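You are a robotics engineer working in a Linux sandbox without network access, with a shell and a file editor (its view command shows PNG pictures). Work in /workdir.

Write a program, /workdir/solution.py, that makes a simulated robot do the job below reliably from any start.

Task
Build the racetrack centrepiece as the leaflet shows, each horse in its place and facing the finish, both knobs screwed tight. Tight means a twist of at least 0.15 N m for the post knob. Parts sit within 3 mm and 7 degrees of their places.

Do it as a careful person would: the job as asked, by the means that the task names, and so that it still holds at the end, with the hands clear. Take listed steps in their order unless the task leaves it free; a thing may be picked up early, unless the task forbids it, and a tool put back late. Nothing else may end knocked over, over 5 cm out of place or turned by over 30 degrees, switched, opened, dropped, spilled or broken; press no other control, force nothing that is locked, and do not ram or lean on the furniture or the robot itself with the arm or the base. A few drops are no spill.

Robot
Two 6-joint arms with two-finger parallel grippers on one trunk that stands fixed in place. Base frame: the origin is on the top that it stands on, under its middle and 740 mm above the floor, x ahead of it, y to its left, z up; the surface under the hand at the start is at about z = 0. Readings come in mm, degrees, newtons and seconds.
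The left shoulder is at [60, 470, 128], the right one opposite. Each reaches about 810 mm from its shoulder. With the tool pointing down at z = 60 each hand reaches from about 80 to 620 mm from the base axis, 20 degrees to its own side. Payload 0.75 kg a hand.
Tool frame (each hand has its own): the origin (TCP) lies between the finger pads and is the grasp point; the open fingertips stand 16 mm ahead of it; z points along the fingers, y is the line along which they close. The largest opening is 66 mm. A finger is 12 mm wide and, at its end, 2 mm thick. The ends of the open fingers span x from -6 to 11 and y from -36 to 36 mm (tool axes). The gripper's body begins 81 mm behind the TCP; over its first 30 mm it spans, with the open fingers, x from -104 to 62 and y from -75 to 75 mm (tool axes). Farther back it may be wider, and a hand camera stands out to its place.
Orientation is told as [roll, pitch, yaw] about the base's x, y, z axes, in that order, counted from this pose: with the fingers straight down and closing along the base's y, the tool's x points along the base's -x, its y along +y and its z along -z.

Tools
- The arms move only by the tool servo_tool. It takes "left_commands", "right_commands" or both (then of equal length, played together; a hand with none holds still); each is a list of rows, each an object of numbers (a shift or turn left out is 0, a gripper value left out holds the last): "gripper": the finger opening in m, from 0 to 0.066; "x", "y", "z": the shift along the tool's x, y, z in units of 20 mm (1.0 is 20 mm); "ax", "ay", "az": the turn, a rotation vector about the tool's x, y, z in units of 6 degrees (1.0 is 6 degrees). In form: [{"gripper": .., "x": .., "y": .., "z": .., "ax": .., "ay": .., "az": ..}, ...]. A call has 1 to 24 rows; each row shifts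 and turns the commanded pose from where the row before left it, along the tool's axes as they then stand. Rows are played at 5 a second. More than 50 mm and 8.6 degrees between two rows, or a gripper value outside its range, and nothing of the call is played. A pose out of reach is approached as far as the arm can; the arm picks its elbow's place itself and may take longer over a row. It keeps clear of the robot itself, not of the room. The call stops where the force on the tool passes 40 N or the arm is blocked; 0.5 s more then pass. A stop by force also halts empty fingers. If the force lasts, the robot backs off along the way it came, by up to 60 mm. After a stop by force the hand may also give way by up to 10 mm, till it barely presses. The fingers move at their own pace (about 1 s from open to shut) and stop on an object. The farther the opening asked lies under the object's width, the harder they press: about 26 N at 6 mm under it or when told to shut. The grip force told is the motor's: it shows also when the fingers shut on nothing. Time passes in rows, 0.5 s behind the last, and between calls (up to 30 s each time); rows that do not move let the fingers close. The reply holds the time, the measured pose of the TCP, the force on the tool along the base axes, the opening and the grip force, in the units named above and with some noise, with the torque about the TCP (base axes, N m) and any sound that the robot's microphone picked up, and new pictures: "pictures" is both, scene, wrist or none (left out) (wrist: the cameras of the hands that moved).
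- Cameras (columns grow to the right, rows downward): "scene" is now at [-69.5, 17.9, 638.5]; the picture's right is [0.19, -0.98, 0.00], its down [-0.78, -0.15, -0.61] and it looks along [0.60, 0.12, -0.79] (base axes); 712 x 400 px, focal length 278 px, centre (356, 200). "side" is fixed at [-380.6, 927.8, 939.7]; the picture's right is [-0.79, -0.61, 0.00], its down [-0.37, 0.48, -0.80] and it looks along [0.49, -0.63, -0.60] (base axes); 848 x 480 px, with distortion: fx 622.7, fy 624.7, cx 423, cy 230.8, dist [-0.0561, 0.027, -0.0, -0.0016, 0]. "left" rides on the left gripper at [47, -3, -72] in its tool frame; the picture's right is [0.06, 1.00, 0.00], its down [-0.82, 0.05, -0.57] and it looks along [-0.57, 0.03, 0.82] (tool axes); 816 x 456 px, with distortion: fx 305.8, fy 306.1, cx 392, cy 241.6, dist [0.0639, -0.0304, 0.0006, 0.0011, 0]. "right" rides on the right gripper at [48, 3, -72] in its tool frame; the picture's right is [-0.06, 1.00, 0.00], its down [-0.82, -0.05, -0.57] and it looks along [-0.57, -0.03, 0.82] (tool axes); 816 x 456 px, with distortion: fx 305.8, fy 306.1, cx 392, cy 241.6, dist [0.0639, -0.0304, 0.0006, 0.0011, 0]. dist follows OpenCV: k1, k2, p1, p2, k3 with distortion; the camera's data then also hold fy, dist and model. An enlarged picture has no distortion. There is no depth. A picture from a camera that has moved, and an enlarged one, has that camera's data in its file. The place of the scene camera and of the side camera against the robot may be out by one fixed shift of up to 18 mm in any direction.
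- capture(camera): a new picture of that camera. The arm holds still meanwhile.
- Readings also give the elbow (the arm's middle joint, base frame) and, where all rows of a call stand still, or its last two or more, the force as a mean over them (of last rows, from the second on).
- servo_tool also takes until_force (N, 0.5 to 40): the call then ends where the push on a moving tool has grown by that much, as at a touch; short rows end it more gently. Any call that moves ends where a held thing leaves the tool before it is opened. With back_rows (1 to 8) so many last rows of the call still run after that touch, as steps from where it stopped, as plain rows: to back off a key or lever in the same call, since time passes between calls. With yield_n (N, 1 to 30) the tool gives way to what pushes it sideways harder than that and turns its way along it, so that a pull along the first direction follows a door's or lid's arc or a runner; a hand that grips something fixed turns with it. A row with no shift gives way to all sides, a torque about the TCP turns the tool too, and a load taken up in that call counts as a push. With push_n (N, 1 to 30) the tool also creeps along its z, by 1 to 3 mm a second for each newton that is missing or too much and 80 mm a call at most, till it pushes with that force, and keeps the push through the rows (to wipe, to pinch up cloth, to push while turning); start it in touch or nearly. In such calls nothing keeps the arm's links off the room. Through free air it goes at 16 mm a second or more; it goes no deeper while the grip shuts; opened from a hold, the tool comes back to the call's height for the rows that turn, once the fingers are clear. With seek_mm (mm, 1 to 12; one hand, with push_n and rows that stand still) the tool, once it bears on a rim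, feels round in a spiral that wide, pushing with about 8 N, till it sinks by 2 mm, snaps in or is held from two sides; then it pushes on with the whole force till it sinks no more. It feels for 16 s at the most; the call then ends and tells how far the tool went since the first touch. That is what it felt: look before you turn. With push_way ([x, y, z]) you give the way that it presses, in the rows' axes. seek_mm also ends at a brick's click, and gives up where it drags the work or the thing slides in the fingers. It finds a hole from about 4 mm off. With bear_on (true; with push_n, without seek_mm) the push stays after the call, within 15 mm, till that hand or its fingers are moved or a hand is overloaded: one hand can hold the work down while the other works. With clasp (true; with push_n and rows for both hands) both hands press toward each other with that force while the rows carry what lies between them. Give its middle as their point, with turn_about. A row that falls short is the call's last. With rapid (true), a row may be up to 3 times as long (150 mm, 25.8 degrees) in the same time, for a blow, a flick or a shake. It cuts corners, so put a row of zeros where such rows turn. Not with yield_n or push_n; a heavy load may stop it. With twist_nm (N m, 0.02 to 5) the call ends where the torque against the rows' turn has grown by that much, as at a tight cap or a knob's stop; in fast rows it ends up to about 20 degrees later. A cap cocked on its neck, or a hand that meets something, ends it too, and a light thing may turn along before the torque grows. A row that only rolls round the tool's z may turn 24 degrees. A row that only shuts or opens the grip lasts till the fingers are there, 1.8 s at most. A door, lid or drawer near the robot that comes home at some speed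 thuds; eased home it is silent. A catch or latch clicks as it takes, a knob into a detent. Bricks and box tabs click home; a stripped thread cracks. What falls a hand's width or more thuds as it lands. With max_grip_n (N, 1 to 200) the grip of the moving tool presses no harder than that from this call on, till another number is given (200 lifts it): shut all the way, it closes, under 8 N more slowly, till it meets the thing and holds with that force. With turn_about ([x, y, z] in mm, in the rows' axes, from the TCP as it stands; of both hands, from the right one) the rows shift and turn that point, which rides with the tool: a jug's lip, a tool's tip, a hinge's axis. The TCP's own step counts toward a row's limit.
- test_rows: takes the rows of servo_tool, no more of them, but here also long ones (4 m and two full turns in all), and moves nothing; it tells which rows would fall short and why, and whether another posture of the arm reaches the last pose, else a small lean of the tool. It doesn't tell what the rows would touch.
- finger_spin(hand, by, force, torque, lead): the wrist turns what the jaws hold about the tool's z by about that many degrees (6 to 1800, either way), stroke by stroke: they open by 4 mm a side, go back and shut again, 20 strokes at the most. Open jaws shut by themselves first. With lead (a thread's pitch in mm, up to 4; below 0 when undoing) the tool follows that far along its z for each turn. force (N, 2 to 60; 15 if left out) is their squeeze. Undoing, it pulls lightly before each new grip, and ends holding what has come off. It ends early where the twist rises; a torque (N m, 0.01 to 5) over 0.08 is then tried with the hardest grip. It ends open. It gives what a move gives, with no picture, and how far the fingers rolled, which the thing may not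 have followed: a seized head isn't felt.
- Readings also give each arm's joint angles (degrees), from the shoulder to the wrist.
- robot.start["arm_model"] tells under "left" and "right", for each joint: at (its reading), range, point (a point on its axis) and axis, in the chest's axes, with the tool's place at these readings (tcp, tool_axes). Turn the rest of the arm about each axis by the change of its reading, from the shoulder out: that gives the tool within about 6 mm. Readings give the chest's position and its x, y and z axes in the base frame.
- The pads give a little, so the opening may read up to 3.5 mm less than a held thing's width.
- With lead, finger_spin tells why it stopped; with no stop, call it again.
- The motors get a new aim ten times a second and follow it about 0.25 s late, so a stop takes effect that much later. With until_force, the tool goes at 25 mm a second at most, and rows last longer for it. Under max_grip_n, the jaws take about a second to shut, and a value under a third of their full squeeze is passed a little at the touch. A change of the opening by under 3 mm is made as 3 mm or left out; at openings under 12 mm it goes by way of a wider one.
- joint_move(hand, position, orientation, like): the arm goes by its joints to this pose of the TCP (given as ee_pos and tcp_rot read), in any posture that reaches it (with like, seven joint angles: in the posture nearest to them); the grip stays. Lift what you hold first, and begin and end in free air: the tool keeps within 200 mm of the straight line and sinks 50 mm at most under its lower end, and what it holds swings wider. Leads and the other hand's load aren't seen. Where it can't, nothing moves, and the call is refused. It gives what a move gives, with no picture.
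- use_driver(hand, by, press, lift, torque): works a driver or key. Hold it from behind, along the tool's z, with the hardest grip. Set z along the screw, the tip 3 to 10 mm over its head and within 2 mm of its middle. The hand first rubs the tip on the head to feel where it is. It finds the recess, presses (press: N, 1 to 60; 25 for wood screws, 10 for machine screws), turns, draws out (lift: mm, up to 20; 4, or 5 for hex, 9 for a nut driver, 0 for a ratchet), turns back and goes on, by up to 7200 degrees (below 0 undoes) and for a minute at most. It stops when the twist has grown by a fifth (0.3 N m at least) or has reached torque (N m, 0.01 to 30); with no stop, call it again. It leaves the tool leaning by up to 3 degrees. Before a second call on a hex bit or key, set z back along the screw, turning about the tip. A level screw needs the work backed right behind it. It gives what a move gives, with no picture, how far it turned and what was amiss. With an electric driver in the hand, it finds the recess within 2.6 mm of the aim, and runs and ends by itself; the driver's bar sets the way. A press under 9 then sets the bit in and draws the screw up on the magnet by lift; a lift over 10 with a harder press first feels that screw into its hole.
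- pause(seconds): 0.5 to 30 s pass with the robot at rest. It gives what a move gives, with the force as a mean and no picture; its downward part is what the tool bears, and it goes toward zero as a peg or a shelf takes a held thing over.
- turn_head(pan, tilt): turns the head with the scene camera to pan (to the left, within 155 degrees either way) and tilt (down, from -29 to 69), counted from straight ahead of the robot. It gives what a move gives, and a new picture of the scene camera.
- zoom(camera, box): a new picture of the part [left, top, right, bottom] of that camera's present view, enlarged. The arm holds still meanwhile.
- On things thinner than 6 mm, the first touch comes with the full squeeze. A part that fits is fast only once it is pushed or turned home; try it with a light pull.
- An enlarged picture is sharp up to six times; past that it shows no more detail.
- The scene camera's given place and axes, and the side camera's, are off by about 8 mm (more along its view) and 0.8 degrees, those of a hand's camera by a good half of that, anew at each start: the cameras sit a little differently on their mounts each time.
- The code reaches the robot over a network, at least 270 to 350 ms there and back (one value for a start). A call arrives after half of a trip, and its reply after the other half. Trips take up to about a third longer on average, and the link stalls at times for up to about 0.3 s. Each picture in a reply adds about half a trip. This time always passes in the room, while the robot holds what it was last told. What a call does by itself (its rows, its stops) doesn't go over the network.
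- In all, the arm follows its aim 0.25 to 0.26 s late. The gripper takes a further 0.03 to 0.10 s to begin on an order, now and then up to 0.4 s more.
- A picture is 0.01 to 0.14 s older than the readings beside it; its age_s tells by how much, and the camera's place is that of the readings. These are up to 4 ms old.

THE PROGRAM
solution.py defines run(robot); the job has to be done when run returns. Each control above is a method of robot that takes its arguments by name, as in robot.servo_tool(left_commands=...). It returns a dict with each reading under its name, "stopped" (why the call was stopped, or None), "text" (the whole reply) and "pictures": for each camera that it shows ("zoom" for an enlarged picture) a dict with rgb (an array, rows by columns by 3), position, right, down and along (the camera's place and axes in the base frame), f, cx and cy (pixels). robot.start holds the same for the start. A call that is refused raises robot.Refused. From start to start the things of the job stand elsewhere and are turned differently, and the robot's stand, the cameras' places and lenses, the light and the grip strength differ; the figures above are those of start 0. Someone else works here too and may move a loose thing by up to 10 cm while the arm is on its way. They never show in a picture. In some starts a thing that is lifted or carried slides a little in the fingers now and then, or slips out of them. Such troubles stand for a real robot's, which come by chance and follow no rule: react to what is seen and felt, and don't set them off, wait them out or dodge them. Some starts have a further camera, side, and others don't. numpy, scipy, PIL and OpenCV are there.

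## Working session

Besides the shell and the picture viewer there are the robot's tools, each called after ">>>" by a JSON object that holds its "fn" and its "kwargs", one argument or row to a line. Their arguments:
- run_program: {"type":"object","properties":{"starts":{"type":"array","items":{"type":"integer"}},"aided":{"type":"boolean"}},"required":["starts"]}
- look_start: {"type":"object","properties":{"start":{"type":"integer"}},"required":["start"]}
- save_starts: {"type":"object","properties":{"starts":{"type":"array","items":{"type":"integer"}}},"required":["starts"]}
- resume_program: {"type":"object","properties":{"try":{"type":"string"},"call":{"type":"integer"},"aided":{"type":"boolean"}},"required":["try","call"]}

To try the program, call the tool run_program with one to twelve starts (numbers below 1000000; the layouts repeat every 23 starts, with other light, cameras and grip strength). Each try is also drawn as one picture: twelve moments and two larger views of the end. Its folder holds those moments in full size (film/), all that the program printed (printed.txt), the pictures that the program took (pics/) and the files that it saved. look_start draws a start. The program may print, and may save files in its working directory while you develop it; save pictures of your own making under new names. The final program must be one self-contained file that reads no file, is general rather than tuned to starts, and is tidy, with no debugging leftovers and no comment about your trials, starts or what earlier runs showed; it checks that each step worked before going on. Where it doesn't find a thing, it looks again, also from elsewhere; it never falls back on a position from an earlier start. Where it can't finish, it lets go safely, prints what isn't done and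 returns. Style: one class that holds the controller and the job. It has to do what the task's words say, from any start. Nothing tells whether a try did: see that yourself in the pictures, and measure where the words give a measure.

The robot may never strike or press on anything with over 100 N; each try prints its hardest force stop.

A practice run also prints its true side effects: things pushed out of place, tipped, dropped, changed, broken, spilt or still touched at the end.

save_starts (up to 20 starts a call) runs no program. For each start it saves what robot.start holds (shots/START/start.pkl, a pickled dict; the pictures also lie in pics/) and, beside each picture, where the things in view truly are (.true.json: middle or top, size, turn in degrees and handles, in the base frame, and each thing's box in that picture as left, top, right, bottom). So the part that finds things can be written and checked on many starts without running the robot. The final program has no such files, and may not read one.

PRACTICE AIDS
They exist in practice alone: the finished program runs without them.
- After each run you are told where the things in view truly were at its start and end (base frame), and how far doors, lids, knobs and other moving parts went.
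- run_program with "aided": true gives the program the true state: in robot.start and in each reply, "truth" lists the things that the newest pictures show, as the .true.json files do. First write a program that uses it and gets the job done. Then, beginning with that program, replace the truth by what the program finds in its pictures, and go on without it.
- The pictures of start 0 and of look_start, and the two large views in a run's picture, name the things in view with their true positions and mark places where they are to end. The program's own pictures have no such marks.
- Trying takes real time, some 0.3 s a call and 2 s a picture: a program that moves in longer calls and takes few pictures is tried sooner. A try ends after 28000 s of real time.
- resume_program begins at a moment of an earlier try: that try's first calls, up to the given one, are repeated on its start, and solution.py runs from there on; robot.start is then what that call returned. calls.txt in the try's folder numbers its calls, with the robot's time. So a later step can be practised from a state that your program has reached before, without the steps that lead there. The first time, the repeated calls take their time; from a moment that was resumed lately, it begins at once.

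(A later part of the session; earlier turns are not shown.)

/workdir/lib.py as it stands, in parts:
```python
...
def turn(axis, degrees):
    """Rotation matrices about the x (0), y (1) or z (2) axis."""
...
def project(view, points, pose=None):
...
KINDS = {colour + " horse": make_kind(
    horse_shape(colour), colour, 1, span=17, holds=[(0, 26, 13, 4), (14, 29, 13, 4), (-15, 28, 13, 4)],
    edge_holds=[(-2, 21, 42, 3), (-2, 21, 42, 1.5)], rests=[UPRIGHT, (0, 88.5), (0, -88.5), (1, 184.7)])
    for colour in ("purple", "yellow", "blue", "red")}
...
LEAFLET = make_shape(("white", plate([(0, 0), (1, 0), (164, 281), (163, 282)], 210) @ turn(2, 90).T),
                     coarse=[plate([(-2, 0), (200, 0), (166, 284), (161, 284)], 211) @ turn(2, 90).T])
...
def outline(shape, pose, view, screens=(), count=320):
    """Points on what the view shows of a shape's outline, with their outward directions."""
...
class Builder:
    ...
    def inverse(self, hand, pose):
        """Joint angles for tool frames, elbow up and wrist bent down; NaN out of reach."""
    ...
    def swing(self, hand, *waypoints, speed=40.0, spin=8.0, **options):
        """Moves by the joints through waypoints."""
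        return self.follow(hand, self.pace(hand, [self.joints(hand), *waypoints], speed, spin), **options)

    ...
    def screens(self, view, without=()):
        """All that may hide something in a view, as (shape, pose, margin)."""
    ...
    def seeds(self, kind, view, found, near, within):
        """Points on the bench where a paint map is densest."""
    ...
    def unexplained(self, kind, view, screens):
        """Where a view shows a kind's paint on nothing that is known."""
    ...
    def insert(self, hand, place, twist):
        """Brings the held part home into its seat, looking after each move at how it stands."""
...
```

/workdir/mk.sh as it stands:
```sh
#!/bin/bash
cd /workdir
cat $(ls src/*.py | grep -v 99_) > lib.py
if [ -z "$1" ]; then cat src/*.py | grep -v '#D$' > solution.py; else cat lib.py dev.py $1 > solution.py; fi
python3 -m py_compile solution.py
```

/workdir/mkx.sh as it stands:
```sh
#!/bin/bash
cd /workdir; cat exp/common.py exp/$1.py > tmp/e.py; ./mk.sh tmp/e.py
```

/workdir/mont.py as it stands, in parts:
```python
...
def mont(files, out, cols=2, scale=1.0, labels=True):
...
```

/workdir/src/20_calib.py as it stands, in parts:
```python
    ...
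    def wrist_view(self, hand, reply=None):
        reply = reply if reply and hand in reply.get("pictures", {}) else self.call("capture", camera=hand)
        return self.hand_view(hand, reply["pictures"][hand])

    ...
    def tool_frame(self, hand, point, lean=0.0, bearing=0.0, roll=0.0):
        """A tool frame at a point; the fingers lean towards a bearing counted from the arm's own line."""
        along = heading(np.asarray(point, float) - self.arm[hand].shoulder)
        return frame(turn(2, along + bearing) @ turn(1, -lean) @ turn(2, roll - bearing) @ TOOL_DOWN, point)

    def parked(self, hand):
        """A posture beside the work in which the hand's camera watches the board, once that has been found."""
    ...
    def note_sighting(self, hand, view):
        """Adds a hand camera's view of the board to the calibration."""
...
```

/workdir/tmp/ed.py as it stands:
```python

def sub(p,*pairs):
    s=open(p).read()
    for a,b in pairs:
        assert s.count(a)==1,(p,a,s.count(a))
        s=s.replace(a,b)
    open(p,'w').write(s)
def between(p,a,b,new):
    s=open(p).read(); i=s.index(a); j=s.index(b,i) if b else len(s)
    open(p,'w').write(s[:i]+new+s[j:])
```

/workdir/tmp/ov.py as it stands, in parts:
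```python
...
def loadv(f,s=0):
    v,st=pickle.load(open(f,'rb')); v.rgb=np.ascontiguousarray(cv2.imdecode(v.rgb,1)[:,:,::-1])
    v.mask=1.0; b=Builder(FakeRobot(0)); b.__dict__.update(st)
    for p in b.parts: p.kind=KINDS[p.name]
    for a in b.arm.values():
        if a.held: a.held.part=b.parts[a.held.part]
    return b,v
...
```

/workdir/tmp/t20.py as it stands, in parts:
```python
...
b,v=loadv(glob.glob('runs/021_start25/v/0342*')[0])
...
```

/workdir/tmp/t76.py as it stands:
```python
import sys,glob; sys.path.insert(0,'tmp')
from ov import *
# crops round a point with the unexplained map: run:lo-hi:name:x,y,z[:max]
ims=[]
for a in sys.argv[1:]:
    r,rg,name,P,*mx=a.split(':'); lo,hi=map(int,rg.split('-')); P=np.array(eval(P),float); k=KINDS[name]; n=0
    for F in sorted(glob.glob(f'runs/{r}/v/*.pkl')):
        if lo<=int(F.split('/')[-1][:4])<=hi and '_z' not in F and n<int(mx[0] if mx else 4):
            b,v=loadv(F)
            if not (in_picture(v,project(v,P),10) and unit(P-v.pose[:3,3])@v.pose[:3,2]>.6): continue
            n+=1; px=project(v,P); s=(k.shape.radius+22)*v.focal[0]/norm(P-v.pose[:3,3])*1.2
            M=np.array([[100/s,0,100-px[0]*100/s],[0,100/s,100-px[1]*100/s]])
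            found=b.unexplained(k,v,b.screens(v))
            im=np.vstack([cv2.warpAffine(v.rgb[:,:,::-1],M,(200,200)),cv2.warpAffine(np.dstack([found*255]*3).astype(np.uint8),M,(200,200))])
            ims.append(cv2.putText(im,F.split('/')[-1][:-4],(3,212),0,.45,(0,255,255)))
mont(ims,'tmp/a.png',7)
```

```bash
cd /workdir && cat > tmp/e1.py <<'EOF'
from ed import *
between('src/20_calib.py','''        poses = []
        for short''','''        self.swing(hand, self.parked(hand), rest=2)''','''        postures = []
        for short, aside, height, lean, way, roll in (
                (100, 0, 230, 0, 0, 0), (60, 0, 150, 20, 0, 50), (10, -4, 130, 25, 40, 110), (40, 5, 140, 25, 90, 20),
                (170, 3, 170, 0, 0, -20), (30, -5, 130, 25, -80, -60), (0, 0, 140, 30, -20, -120), (130, 0, 190, 25, 0, 0)):
            span = min(full - short, 525 + 160 * np.sin(np.radians(lean)) * np.cos(np.radians(way)))
            points = [foot + turn(2, bearing + aside) @ (span - less, 0, height) for less in range(0, 100, 10)]
            joints = self.inverse(hand, np.array([self.tool_frame(hand, point, lean, way * side, roll * side) for point in points]))
            postures.extend(joints[(joints[:, 2] - arm.bend > 25) & (joints[:, 4] > 22)][:1])
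        for joints in postures:
            reply = self.swing(hand, joints, rest=1, picture=True)
            self.note_sighting(hand, self.wrist_view(hand, reply))
''')
EOF
python3 tmp/e1.py; ./mkx.sh e9; grep -A14 "LOCATE post" runs/032_start12/log.txt | grep -v "route\|board" | head -24 | cut -c1-150; python3 tmp/t76.py 032_start12:0-640:post:290,426,26:7
```

```text
[528] LOCATE post t 762.9
  leads 0.28/0.45 [-74. 603.  54.] 0.26/0.59 [478. -56.   7.] 0.26/0.63 [-82. 346.  54.]
  [531] lead [-86.04 600.01  54.64] 0.34 0.32
  examined 0.37 [0.31 0.35 0.44 0.78 0.  ] [-77.82 624.55   8.26  70.2   68.69 -70.2 ]
  [542] lead [504.07 -33.09   7.34] 0.48 0.80
  examined 0.39 [0.47 0.43 0.83 0.06] [504.64   8.42  22.38  72.95 -76.71  66.94]
  [550] lead [-91.11 346.7   54.25] 0.50 0.41
  examined 0.35 [0.31 0.42 0.33 0.62 0.  ] [-85.67 315.92   7.84 -67.88  70.17  67.88]
  leads 0.34/0.82 [-74. 572.  54.]
  [562] lead [-75.21 573.73  54.08] 0.48 0.79
  examined 0.41 [0.47 0.48 0.55 0.31 0.  ] [-91.74 645.53   7.75  70.41  68.55 -70.41]
  leads 0.30/0.53 [-112.   31.    7.] 0.29/0.92 [-87. 293.   7.] 0.20/0.83 [-97. -50.  54.]
  leads 0.36/0.65 [-119. -126.   54.] 0.19/0.86 [-102.   23.   54.] -0.01/0.79 [ -56. -356.    7.]
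  [581] lead [-122.77 -112.71   53.62] 0.65 0.60
--
[647] LOCATE post t 1013.5
  leads 0.33/0.40 [227. -81.  63.] 0.28/0.43 [-74. 599.  54.] 0.27/0.58 [478. -56.   7.]
  leads 0.17/0.64 [ 341. -174.    7.]
  [650] lead [ 340.46 -175.93    7.08] 0.36 0.56
  examined 0.22 [0.28 0.1  0.23 0.42 0.  ] [ 356.93 -178.56   17.66    0.      0.      0.78]
  [661] lead [502.72  58.6    7.34] 0.58 0.96
  examined 0.54 [0.58 0.5  0.88 0.  ] [503.58  15.1    8.15 -69.53  69.12  69.53]
[666] TROUBLE no post can be taken
  stands purple horse 0.80/0.91 0.75/0.98 0.55/0.93Traceback (most recent call last):
  File "/workdir/tmp/t76.py", line 13, in <module>
    found=b.unexplained(k,v,b.screens(v))
  File "/workdir/lib.py", line 1425, in unexplained
    found = paint_map(view, kind.paint, known, self.grounds())
  File "/workdir/lib.py", line 670, in paint_map
    stamp(found, view, carry(pose, solid), 0)
                       ~~~~~^^^^^^^^^^^^^
  File "/workdir/lib.py", line 111, in carry
    return np.asarray(points, float) @ np.swapaxes(pose[..., :3, :3], -1, -2) + (
                                                   ~~~~^^^^^^^^^^^^^
TypeError: 'NoneType' object is not subscriptable
```

View /workdir/tmp/a.png

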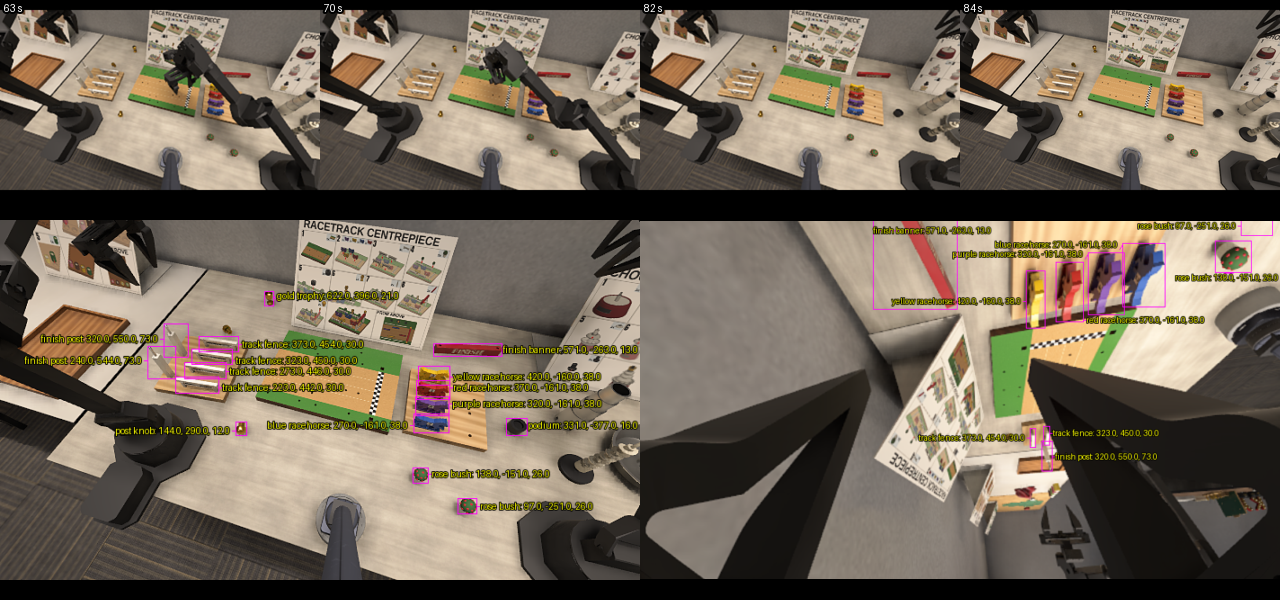

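```bash
cd /workdir && rm -f tmp/a.png; python3 tmp/t76.py 032_start12:455-640:post:290,426,26:7 2>&1 | tail -2
```

```text
(no output)
```

View /workdir/tmp/a.png

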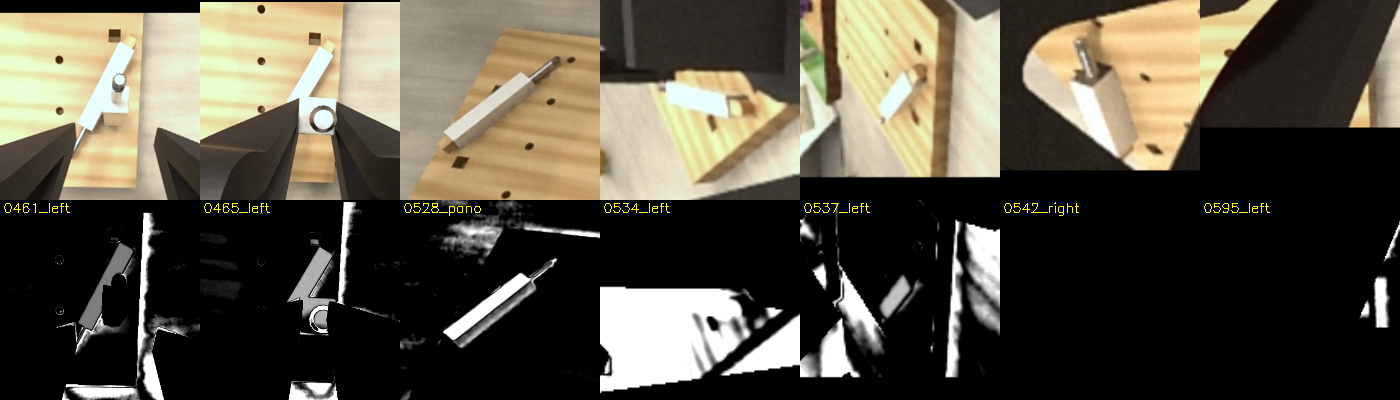

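```bash
cd /workdir && rm -f tmp/a.png; cat > tmp/t87.py <<'EOF'
import sys,glob,re,time; sys.path.insert(0,'tmp')
from ov import *
# whole view + paint map + seeds: run:view:name
ims=[]
for a in sys.argv[1:]:
    r,n,name=a.split(':'); b,v=loadv(glob.glob(f'runs/{r}/v/{int(n):04d}_*')[0]); k=KINDS[name]
    found=b.unexplained(k,v,b.screens(v)); S=b.seeds(k,v,found,None,0); im=np.dstack([found*255]*3).astype(np.uint8); rgb=v.rgb[:,:,::-1].copy(); z=rgb.shape[1]/800
    for i,p in enumerate(project(v,S)): cv2.putText(im,str(i),tuple(p.astype(int)),0,.5*z,(0,0,255),int(z+.5))
    for sh,po in [(LEAFLET,b.leaflet)]+[(p.kind.shape,p.pose) for p in b.parts if p.pose is not None and not p.plugged]:
        for p in project(v,outline(sh,po,v).points): cv2.circle(rgb,tuple(p.astype(int)),int(z),(255,0,255),-1)
    ims+=[cv2.resize(x,None,fx=1/z,fy=1/z,interpolation=cv2.INTER_AREA) for x in (rgb,im)]
mont(ims,'tmp/a.png',2)
EOF
python3 tmp/t87.py 032_start12:528:post
```

```text
(no output)
```

View /workdir/tmp/a.png

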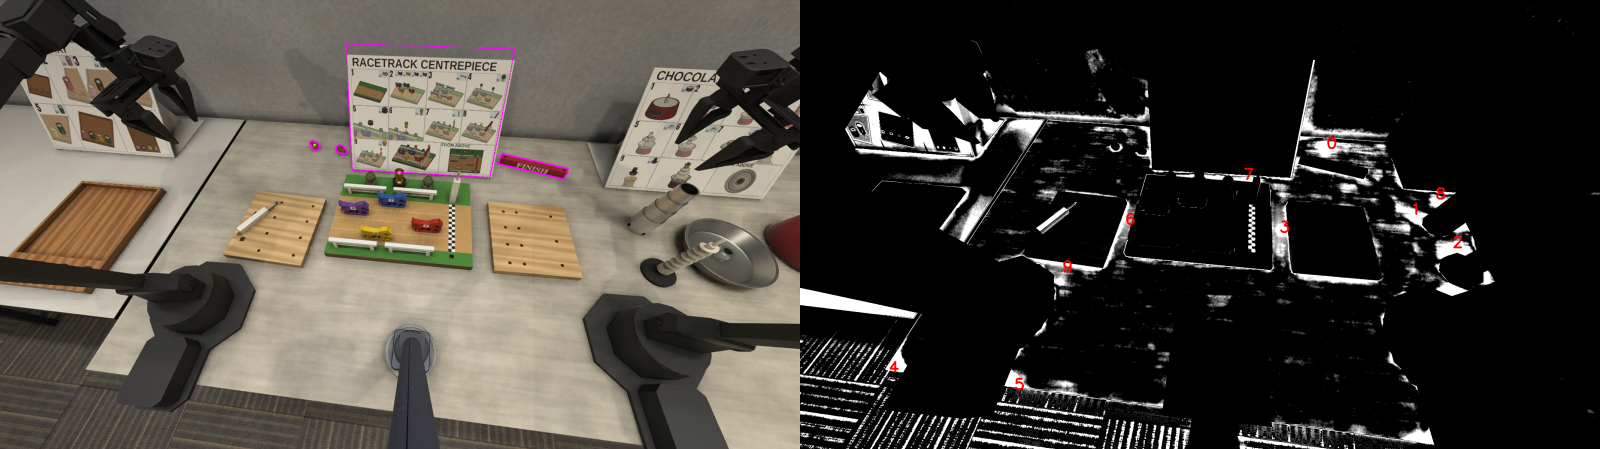

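```bash
cd /workdir && wc -l src/*.py
```

```text
    69 src/00_head.py
   137 src/01_geom.py
   263 src/02_shapes.py
   289 src/03_vision.py
   258 src/10_core.py
   195 src/20_calib.py
   143 src/30_plan.py
   250 src/40_find.py
   190 src/50_hold.py
   366 src/60_move.py
    91 src/65_screw.py
   144 src/70_job.py
     4 src/99_run.py
  2399 total
```

```bash
cd /workdir && cat src/40_find.py
```

```text
    # ------------------------------------------------------------ finding the parts

    def panorama(self):
        """The scene camera's whole view, put together from nine enlargements."""
        whole = self.scene_view(self.call("capture", camera="scene"), "scene")
        height, width = whole.rgb.shape[:2]
        view = Record(rgb=cv2.resize(whole.rgb, None, fx=3, fy=3), pose=whole.pose, dist=whole.dist, mask=1.0,
                      focal=whole.focal * 3, centre=whole.centre * 3 + 1)
        columns, rows = (np.round(np.linspace(0, size, 4)).astype(int).tolist() for size in (width, height))
        for top, bottom in zip(rows, rows[1:]):
            for left, right in zip(columns, columns[1:]):
                tile = self.scene_view(self.call("zoom", camera="scene", box=[left, top, right, bottom]), "zoom")
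                gain = whole.rgb[top:bottom, left:right].mean((0, 1)) / tile.rgb.mean((0, 1))
                scale = view.focal / tile.focal
                cv2.warpAffine((tile.rgb * gain).clip(0, 255).astype(np.uint8),
                               np.c_[np.diag(scale), view.centre - scale * tile.centre],
                               view.rgb.shape[1::-1], view.rgb, cv2.INTER_LINEAR, cv2.BORDER_TRANSPARENT)
        return view

    def floor_at(self, points):
        """The height of the table, the board or a tray under points."""
        height = np.zeros(np.shape(points)[:-1])
        for shape, pose in self.floors()[1:]:
            local = carry(inv(pose), points)[..., :2]
            over = np.all((local > shape.corners.min(0)[:2]) & (local < shape.corners.max(0)[:2]), -1)
            height = np.where(over, pose[2, 3], height)
        return height

    def grounds(self):
        """The corners of the evenly coloured faces that parts may lie on."""
        slabs = [carry(pose, shape.corners) for shape, pose in self.floors()[1:]]
        return slabs + [slab[1::2] for slab in slabs] + [carry(self.board, strip) for strip in GRASS.solids]

    def screens(self, view, without=()):
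        """All that may hide something in a view, as (shape, pose, margin)."""
        shapes = [(shape, pose, 1.0) for shape, pose in self.lying_about(without)]
        shapes += [(*fixture, 0.0) for fixture in self.fixtures()] + [(*floor, -2.0) for floor in self.floors()[1:]]
        for hand in HANDS:
            palm, tips, *links = self.arm_shapes(hand)
            own = norm(carry(palm[1], self.arm[hand].mount[:3, 3]) - view.pose[:3, 3]) < 20
            shapes += [(*tips, 1.0)] if own else [(*tips, 2.0), (*palm, 4.0)] + [(*link, 0.0) for link in links]
        return shapes

    @staticmethod
    def fit_resting(kind, pose, looks, slack, **options):
        """Fits a part that rests on something level."""
        yaw = 0 if kind.round and abs(pose[2, 2]) > 0.99 else np.degrees(slack / kind.shape.radius) * 1.3
        return fit_shape(kind.shape, pose, looks, (slack, slack, kind is not TRAY, 0, 0, yaw), **options)

    def seeds(self, kind, view, found, near, within):
        """Points on the bench where a paint map is densest."""
        grid = carry(self.bench, np.stack(np.meshgrid(np.arange(*WORK_X, 3.0), np.arange(*WORK_Y, 3.0), 0), -1)[:, :, 0])
        grid[..., 2] = self.floor_at(grid) + 14
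        pixels = project(view, grid)
        seen = in_picture(view, pixels) & (unit(grid - view.pose[:3, 3]) @ view.pose[:3, 2] > 0.5)
        if near is not None:
            seen &= norm(grid[..., :2] - near[:2], axis=-1) < within
        density = cv2.GaussianBlur(sample(found, pixels) * seen, (0, 0), kind.shape.radius / 9)
        window = np.ones((int(kind.shape.radius / 4) * 2 + 1,) * 2, np.uint8)
        peaks = (density >= cv2.dilate(density, window)) & (density > 0.11)
        return grid[peaks][np.argsort(-density[peaks] / grid[peaks][:, 2])[:10]]

    def unexplained(self, kind, view, screens):
        """Where a view shows a kind's paint on nothing that is known."""
        known = [(shape, pose) for shape, pose, margin in screens if margin >= 0] + [(SURROUNDINGS, self.bench)]
        if kind.paint not in ("black", "white"):
            known = [(shape, pose) for shape, pose in known if shape.coats[0] not in ("black", "glossy", "table")]
        if kind is TRAY:
            return cv2.morphologyEx(paint_map(view, kind.paint, known + [(BOARD, self.board)]), cv2.MORPH_CLOSE, np.ones((25, 25)))
        found = paint_map(view, kind.paint, known, self.grounds())
        if kind.paint == "leaves":  # A bush on its head shows only a rim of them.
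            return np.minimum(2.5 * cv2.GaussianBlur(found, (0, 0), 4 * view.focal[0] / view.pose[2, 3]), 1)
        return found

    def search(self, kind, view, near=None, within=50.0, without=(), guesses=()):
        """Fits of a resting part at guessed poses and on a view's unexplained patches of its paint, best first."""
        looks = [(view, self.screens(view, without))]
        found = self.unexplained(kind, *looks[0])
        around = turn(2, np.arange(0, 360, 45)) @ (0 if near is None else kind.shape.radius / 2, 0, 0)
        groups = [[(pose, -0.1)] for pose in guesses] + [
            placings(kind, view, found, seed, floor) for seed in self.seeds(kind, view, found, near, within)
            for floor in np.unique(self.floor_at(seed + around))]
        fits = []
        for group in filter(None, groups):
            trials = [(self.fit_resting(kind, pose, looks, 3.0, passes=2, count=110), handicap) for pose, handicap in group]
            first, handicap = max(trials, key=lambda trial: trial[0].score - trial[1])
            away = unit((first.pose[:3, 3] - view.pose[:3, 3]) * (1, 1, 0)) * min(kind.shape.radius / 8, 9)
            best = max((self.fit_resting(kind, shift(*(away * way)) @ first.pose, looks, 2.0) for way in (0, -1, 1)),
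                       key=lambda fit: fit.score)
            best.centre = carry(best.pose, kind.centre)
            best.cover = sample(found, project(view, carry(best.pose, kind.core))).mean()
            best.worth = best.score - handicap - 0.5 * max(0.8 - best.share, 0) - max(0.5 - best.cover, 0) * (handicap >= 0)
            fits.append(best)
        return sorted(fits, key=lambda fit: -fit.worth)

    def search_tumbled(self, kind, views, near, without, guesses):
        """The best fit to several views of a part that lies near a point in any attitude."""
        looks = [(view, self.screens(view, without)) for view in views]
        maps = [(view, self.unexplained(kind, view, screens)) for view, screens in looks]
        resting_fits = [fit for view in views for fit in self.search(kind, view, near, without=without)[:1]]

        def loosely(pose, slack, **options):
            doubt = np.repeat([slack, np.degrees(slack / min(kind.shape.radius, 30))], 3)
            return fit_shape(kind.shape, pose, looks, doubt, least_grain=1.0, **options)

        def judged(pose, handicap):
            fits = [fit_shape(kind.shape, pose, [look], (2.2, 2.2, 2.2, 0, 0, 0)) for look in looks]
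            corners = carry(pose, kind.shape.corners)
            cover = np.mean([sample(found, project(view, carry(pose, kind.core))) for view, found in maps])
            score = sum(fit.score * fit.share for fit in fits) / max(sum(fit.share for fit in fits), 0.8)
            worth = score - handicap - max(0.4 - cover, 0) + min(corners[:, 2].min() + 3, 0) / 30
            return Record(pose=pose, worth=worth, info=np.array([fit.score for fit in fits] + [cover, handicap]))  #D
            return Record(pose=pose, worth=worth)

        trials = [loosely(pose, 2.5, passes=2, count=70) for pose in tumblings(kind, maps, near)]
        steady = [self.fit_resting(kind, pose, looks, 2.5, least_grain=1.0) for pose in [fit.pose for fit in resting_fits] + guesses]
        free = [loosely(fit.pose, 2.5) for fit in steady + sorted(trials, key=lambda fit: -fit.score)[:8]]
        return max([judged(fit.pose, 0) for fit in resting_fits + steady] + [judged(fit.pose, 0.06) for fit in free],
                   key=lambda fit: fit.worth)

    def slots(self, name):
        """Where parts of this kind may sit in the trays."""
        trays = [pose for tray in self.trays for pose in tray @ TRAY.symmetry if pose[:3, 0] @ self.bench[:3, 0] > 0.5]
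        return [tray @ shift(x, y) for tray in trays for x, y in SLOTS.get(name, ())]

    def seats(self, name):
        """The leaflet's places for parts of this kind that are still free."""
        return [self.pose_of(self.place_of(step)) for step in STEPS if step[0] == name and not self.part_at(step)]

    def note_parts(self, view):
        """Gives the parts whose places are unknown the best fits in a view, paint by paint."""
        for paint in PAINTS:
            lost = [part for part in self.parts if part.pose is None and part.kind.paint == paint]
            fits = [(fit.worth + KINDS[name].shape.radius / 400, name, fit.pose) for name in {part.name for part in lost}
                    for fit in self.search(KINDS[name], view, guesses=self.slots(name)) if fit.worth > 0.48]
            for _, name, pose in sorted(fits, key=lambda fit: -fit[0]):
                core = carry(pose, KINDS[name].core)
                part = next((part for part in lost if part.name == name and part.pose is None), None)
                if part and all(np.isfinite(enters(other.kind.shape, other.pose, view.pose[:3, 3], core, 1.5)).mean() < 0.45
                                for other in lost if other.pose is not None):
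                    part.pose = pose

    def note_trays(self, view):
        """Finds the two trays; what stands in one that has been moved goes along with it."""
        before, found = self.trays, []
        self.trays = []
        rough = [fit.pose for fit in self.search(TRAY, view, without=self.parts)[:3]]
        guesses = [pose @ motion((x, y, 0, 0, 0, yaw)) for pose in rough for x, y, yaw in product((-9, 0, 9), (-9, 0, 9), (-4, 0, 4))]
        for fit in self.search(TRAY, view, without=self.parts, guesses=before or guesses):
            if fit.score > 0.48 and len(found) < 2 and all(norm((fit.pose - tray)[:2, 3]) > 180 for tray in found):
                found.append(fit.pose)
        self.trays = found if len(found) >= len(before) else before
        for old in before:
            new = min((pose for tray in self.trays for pose in tray @ TRAY.symmetry), key=lambda pose: norm(amount(inv(old) @ pose)))
            print("  tray", amount(inv(old) @ new))  #D
            for part in self.parts:
                if part.pose is not None and np.abs((inv(old) @ part.pose)[:2, 3]).max() < 100 and 12 < norm(amount(inv(old) @ new)) < 150:
                    part.pose = new @ inv(old) @ part.pose

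    def survey(self):
        """Finds the leaflet, the trays and the parts."""
        view = self.first_view = self.panorama()
        self.bench = self.board.copy()
        self.leaflet = self.bench @ shift(-150, 190, -BOARD_HEIGHT)
        screens = [screen for screen in self.screens(view) if screen[0] is not LEAFLET]
        starts = [self.leaflet @ motion((x, y, 0, 0, 0, yaw)) for x in (-36, -12, 12, 36) for y in (-14, 10) for yaw in (-2, 2)]
        self.leaflet = max((fit_shape(LEAFLET, pose, [(view, screens)], (8, 8, 0, 0, 0, 2), passes=4) for pose in starts),
                           key=lambda fit: fit.score).pose
        self.note_trays(view)
        self.note_parts(view)

    def lookalikes(self, part):
        """The loose parts of other kinds that this one may be mistaken for."""
        return [other for other in self.parts if other.step is None and other.name != part.name
                and other.kind.round and other.kind.paint == part.kind.paint]

    def leads(self, part, view, least, likely=0.65):
        """The best poses for a lost part in a view, each with whether it is a likely one."""
        fits = self.search(part.kind, view, without=self.lookalikes(part), guesses=self.slots(part.name) + self.seats(part.name))
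        print("  leads", *["%.2f/%.2f %s" % (fit.worth, fit.cover, fit.centre.round()) for fit in fits if fit.cover > 0.35][:3])  #D
        return [(fit.pose, fit.worth > likely) for fit in fits if fit.worth > least and fit.cover > 0.35][:3]

    def examine(self, part, lead, likely):
        """Looks from up to three sides at a pose that a lost part may have; tells whether it was found there."""
        rivals, views, spot = self.lookalikes(part), [], carry(lead, part.kind.centre)
        guesses = [pose for pose in self.slots(part.name) + self.seats(part.name) + [lead]
                   if norm(carry(pose, part.kind.centre) - spot) < 40]
        fits = []
        while len(views) < (3 if fits else 1 + likely) and (view := self.close_view(spot, 150 + part.kind.shape.radius, views)):
            views.append(view)
            if not fits:
                fits = [fit for fit in self.search(part.kind, view, spot, without=rivals, guesses=guesses) if fit.cover > 0.25]
                spot = fits[0].centre if fits else spot
                print(f"  [{self.ncall}] lead", spot, *["%.2f %.2f" % (fit.worth, fit.cover) for fit in fits[:1]])  #D
        if not fits:
            return False
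        fit = self.search_tumbled(part.kind, views, spot, rivals, guesses)
        print("  examined %.2f" % fit.worth, fit.info, amount(fit.pose))  #D
        if fit.worth < 0.55 - 0.1 * likely + 0.1 * (len(views) == 1) or any(
                self.search_tumbled(KINDS[name], views, spot, rivals, []).worth > fit.worth for name in {rival.name for rival in rivals}):
            return False
        looks = [(view, self.screens(view)) for view in views]
        part.pose, part.examined = right_way_up(part.name, fit.pose, looks), True
        for rival in rivals:
            if rival.pose is not None and norm(carry(rival.pose, rival.kind.centre) - spot) < 20:
                rival.pose = None
        return True

    def shown(self, view, points, farthest=np.inf):
        """Which points a view shows."""
        rays = points - view.pose[:3, 3]
        return (in_picture(view, project(view, points), 25) & (unit(rays) @ view.pose[:3, 2] > 0.6)
                & (norm(rays, axis=1) < farthest) & in_sight(view.pose[:3, 3], points, self.screens(view)))

    def clues(self, part):
        """Poses that a lost part may have, each with whether it is a likely one.

        First come what has newly turned up in the head's view and where the part was last, then all the rest of
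        that view, and then a hand's camera goes over the whole bench."""
        view = self.panorama()
        self.note_trays(view)
        print(f"[{self.ncall}] LOCATE", part.name, "t", self.reading["t"])  #D
        cells = carry(self.bench, np.stack(np.meshgrid(np.arange(*WORK_X, 50) + 25, np.arange(*WORK_Y, 50) + 25, 5), -1).reshape(-1, 3))
        cells = cells[np.all([depth_in(shape, carry(inv(pose), cells)).min(1) > 10
                              for shape, pose in self.fixtures() + [(SURROUNDINGS, self.bench)]], 0)]
        cells = cells[np.argsort(self.shown(view, cells), kind="stable")]
        clues = self.leads(part, view, 0.2)
        if part.last is not None:
            clues = self.leads(part, changed_since(view, self.first_view), 0.1, 0.1) + [(part.last, True)] + clues
        yield from clues
        while len(cells):
            view, cells = self.close_view(cells[0], 260), cells[1:]
            if view is not None:
                cells = cells[~self.shown(view, cells, 420)]
                yield from self.leads(part, view, 0.3)

    def locate(self, part):
        """Looks for a part whose place is unknown."""
        for hand in HANDS:
            self.park(hand)
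        self.follow_board()
        tried = []
        for lead, likely in self.clues(part):
            spot = carry(lead, part.kind.centre)
            if sum(norm(spot - other) < 30 for other in tried) <= likely:
                tried.append(spot)
                if self.examine(part, lead, likely):
                    return
        raise Trouble(f"a {part.name} was not found")
```

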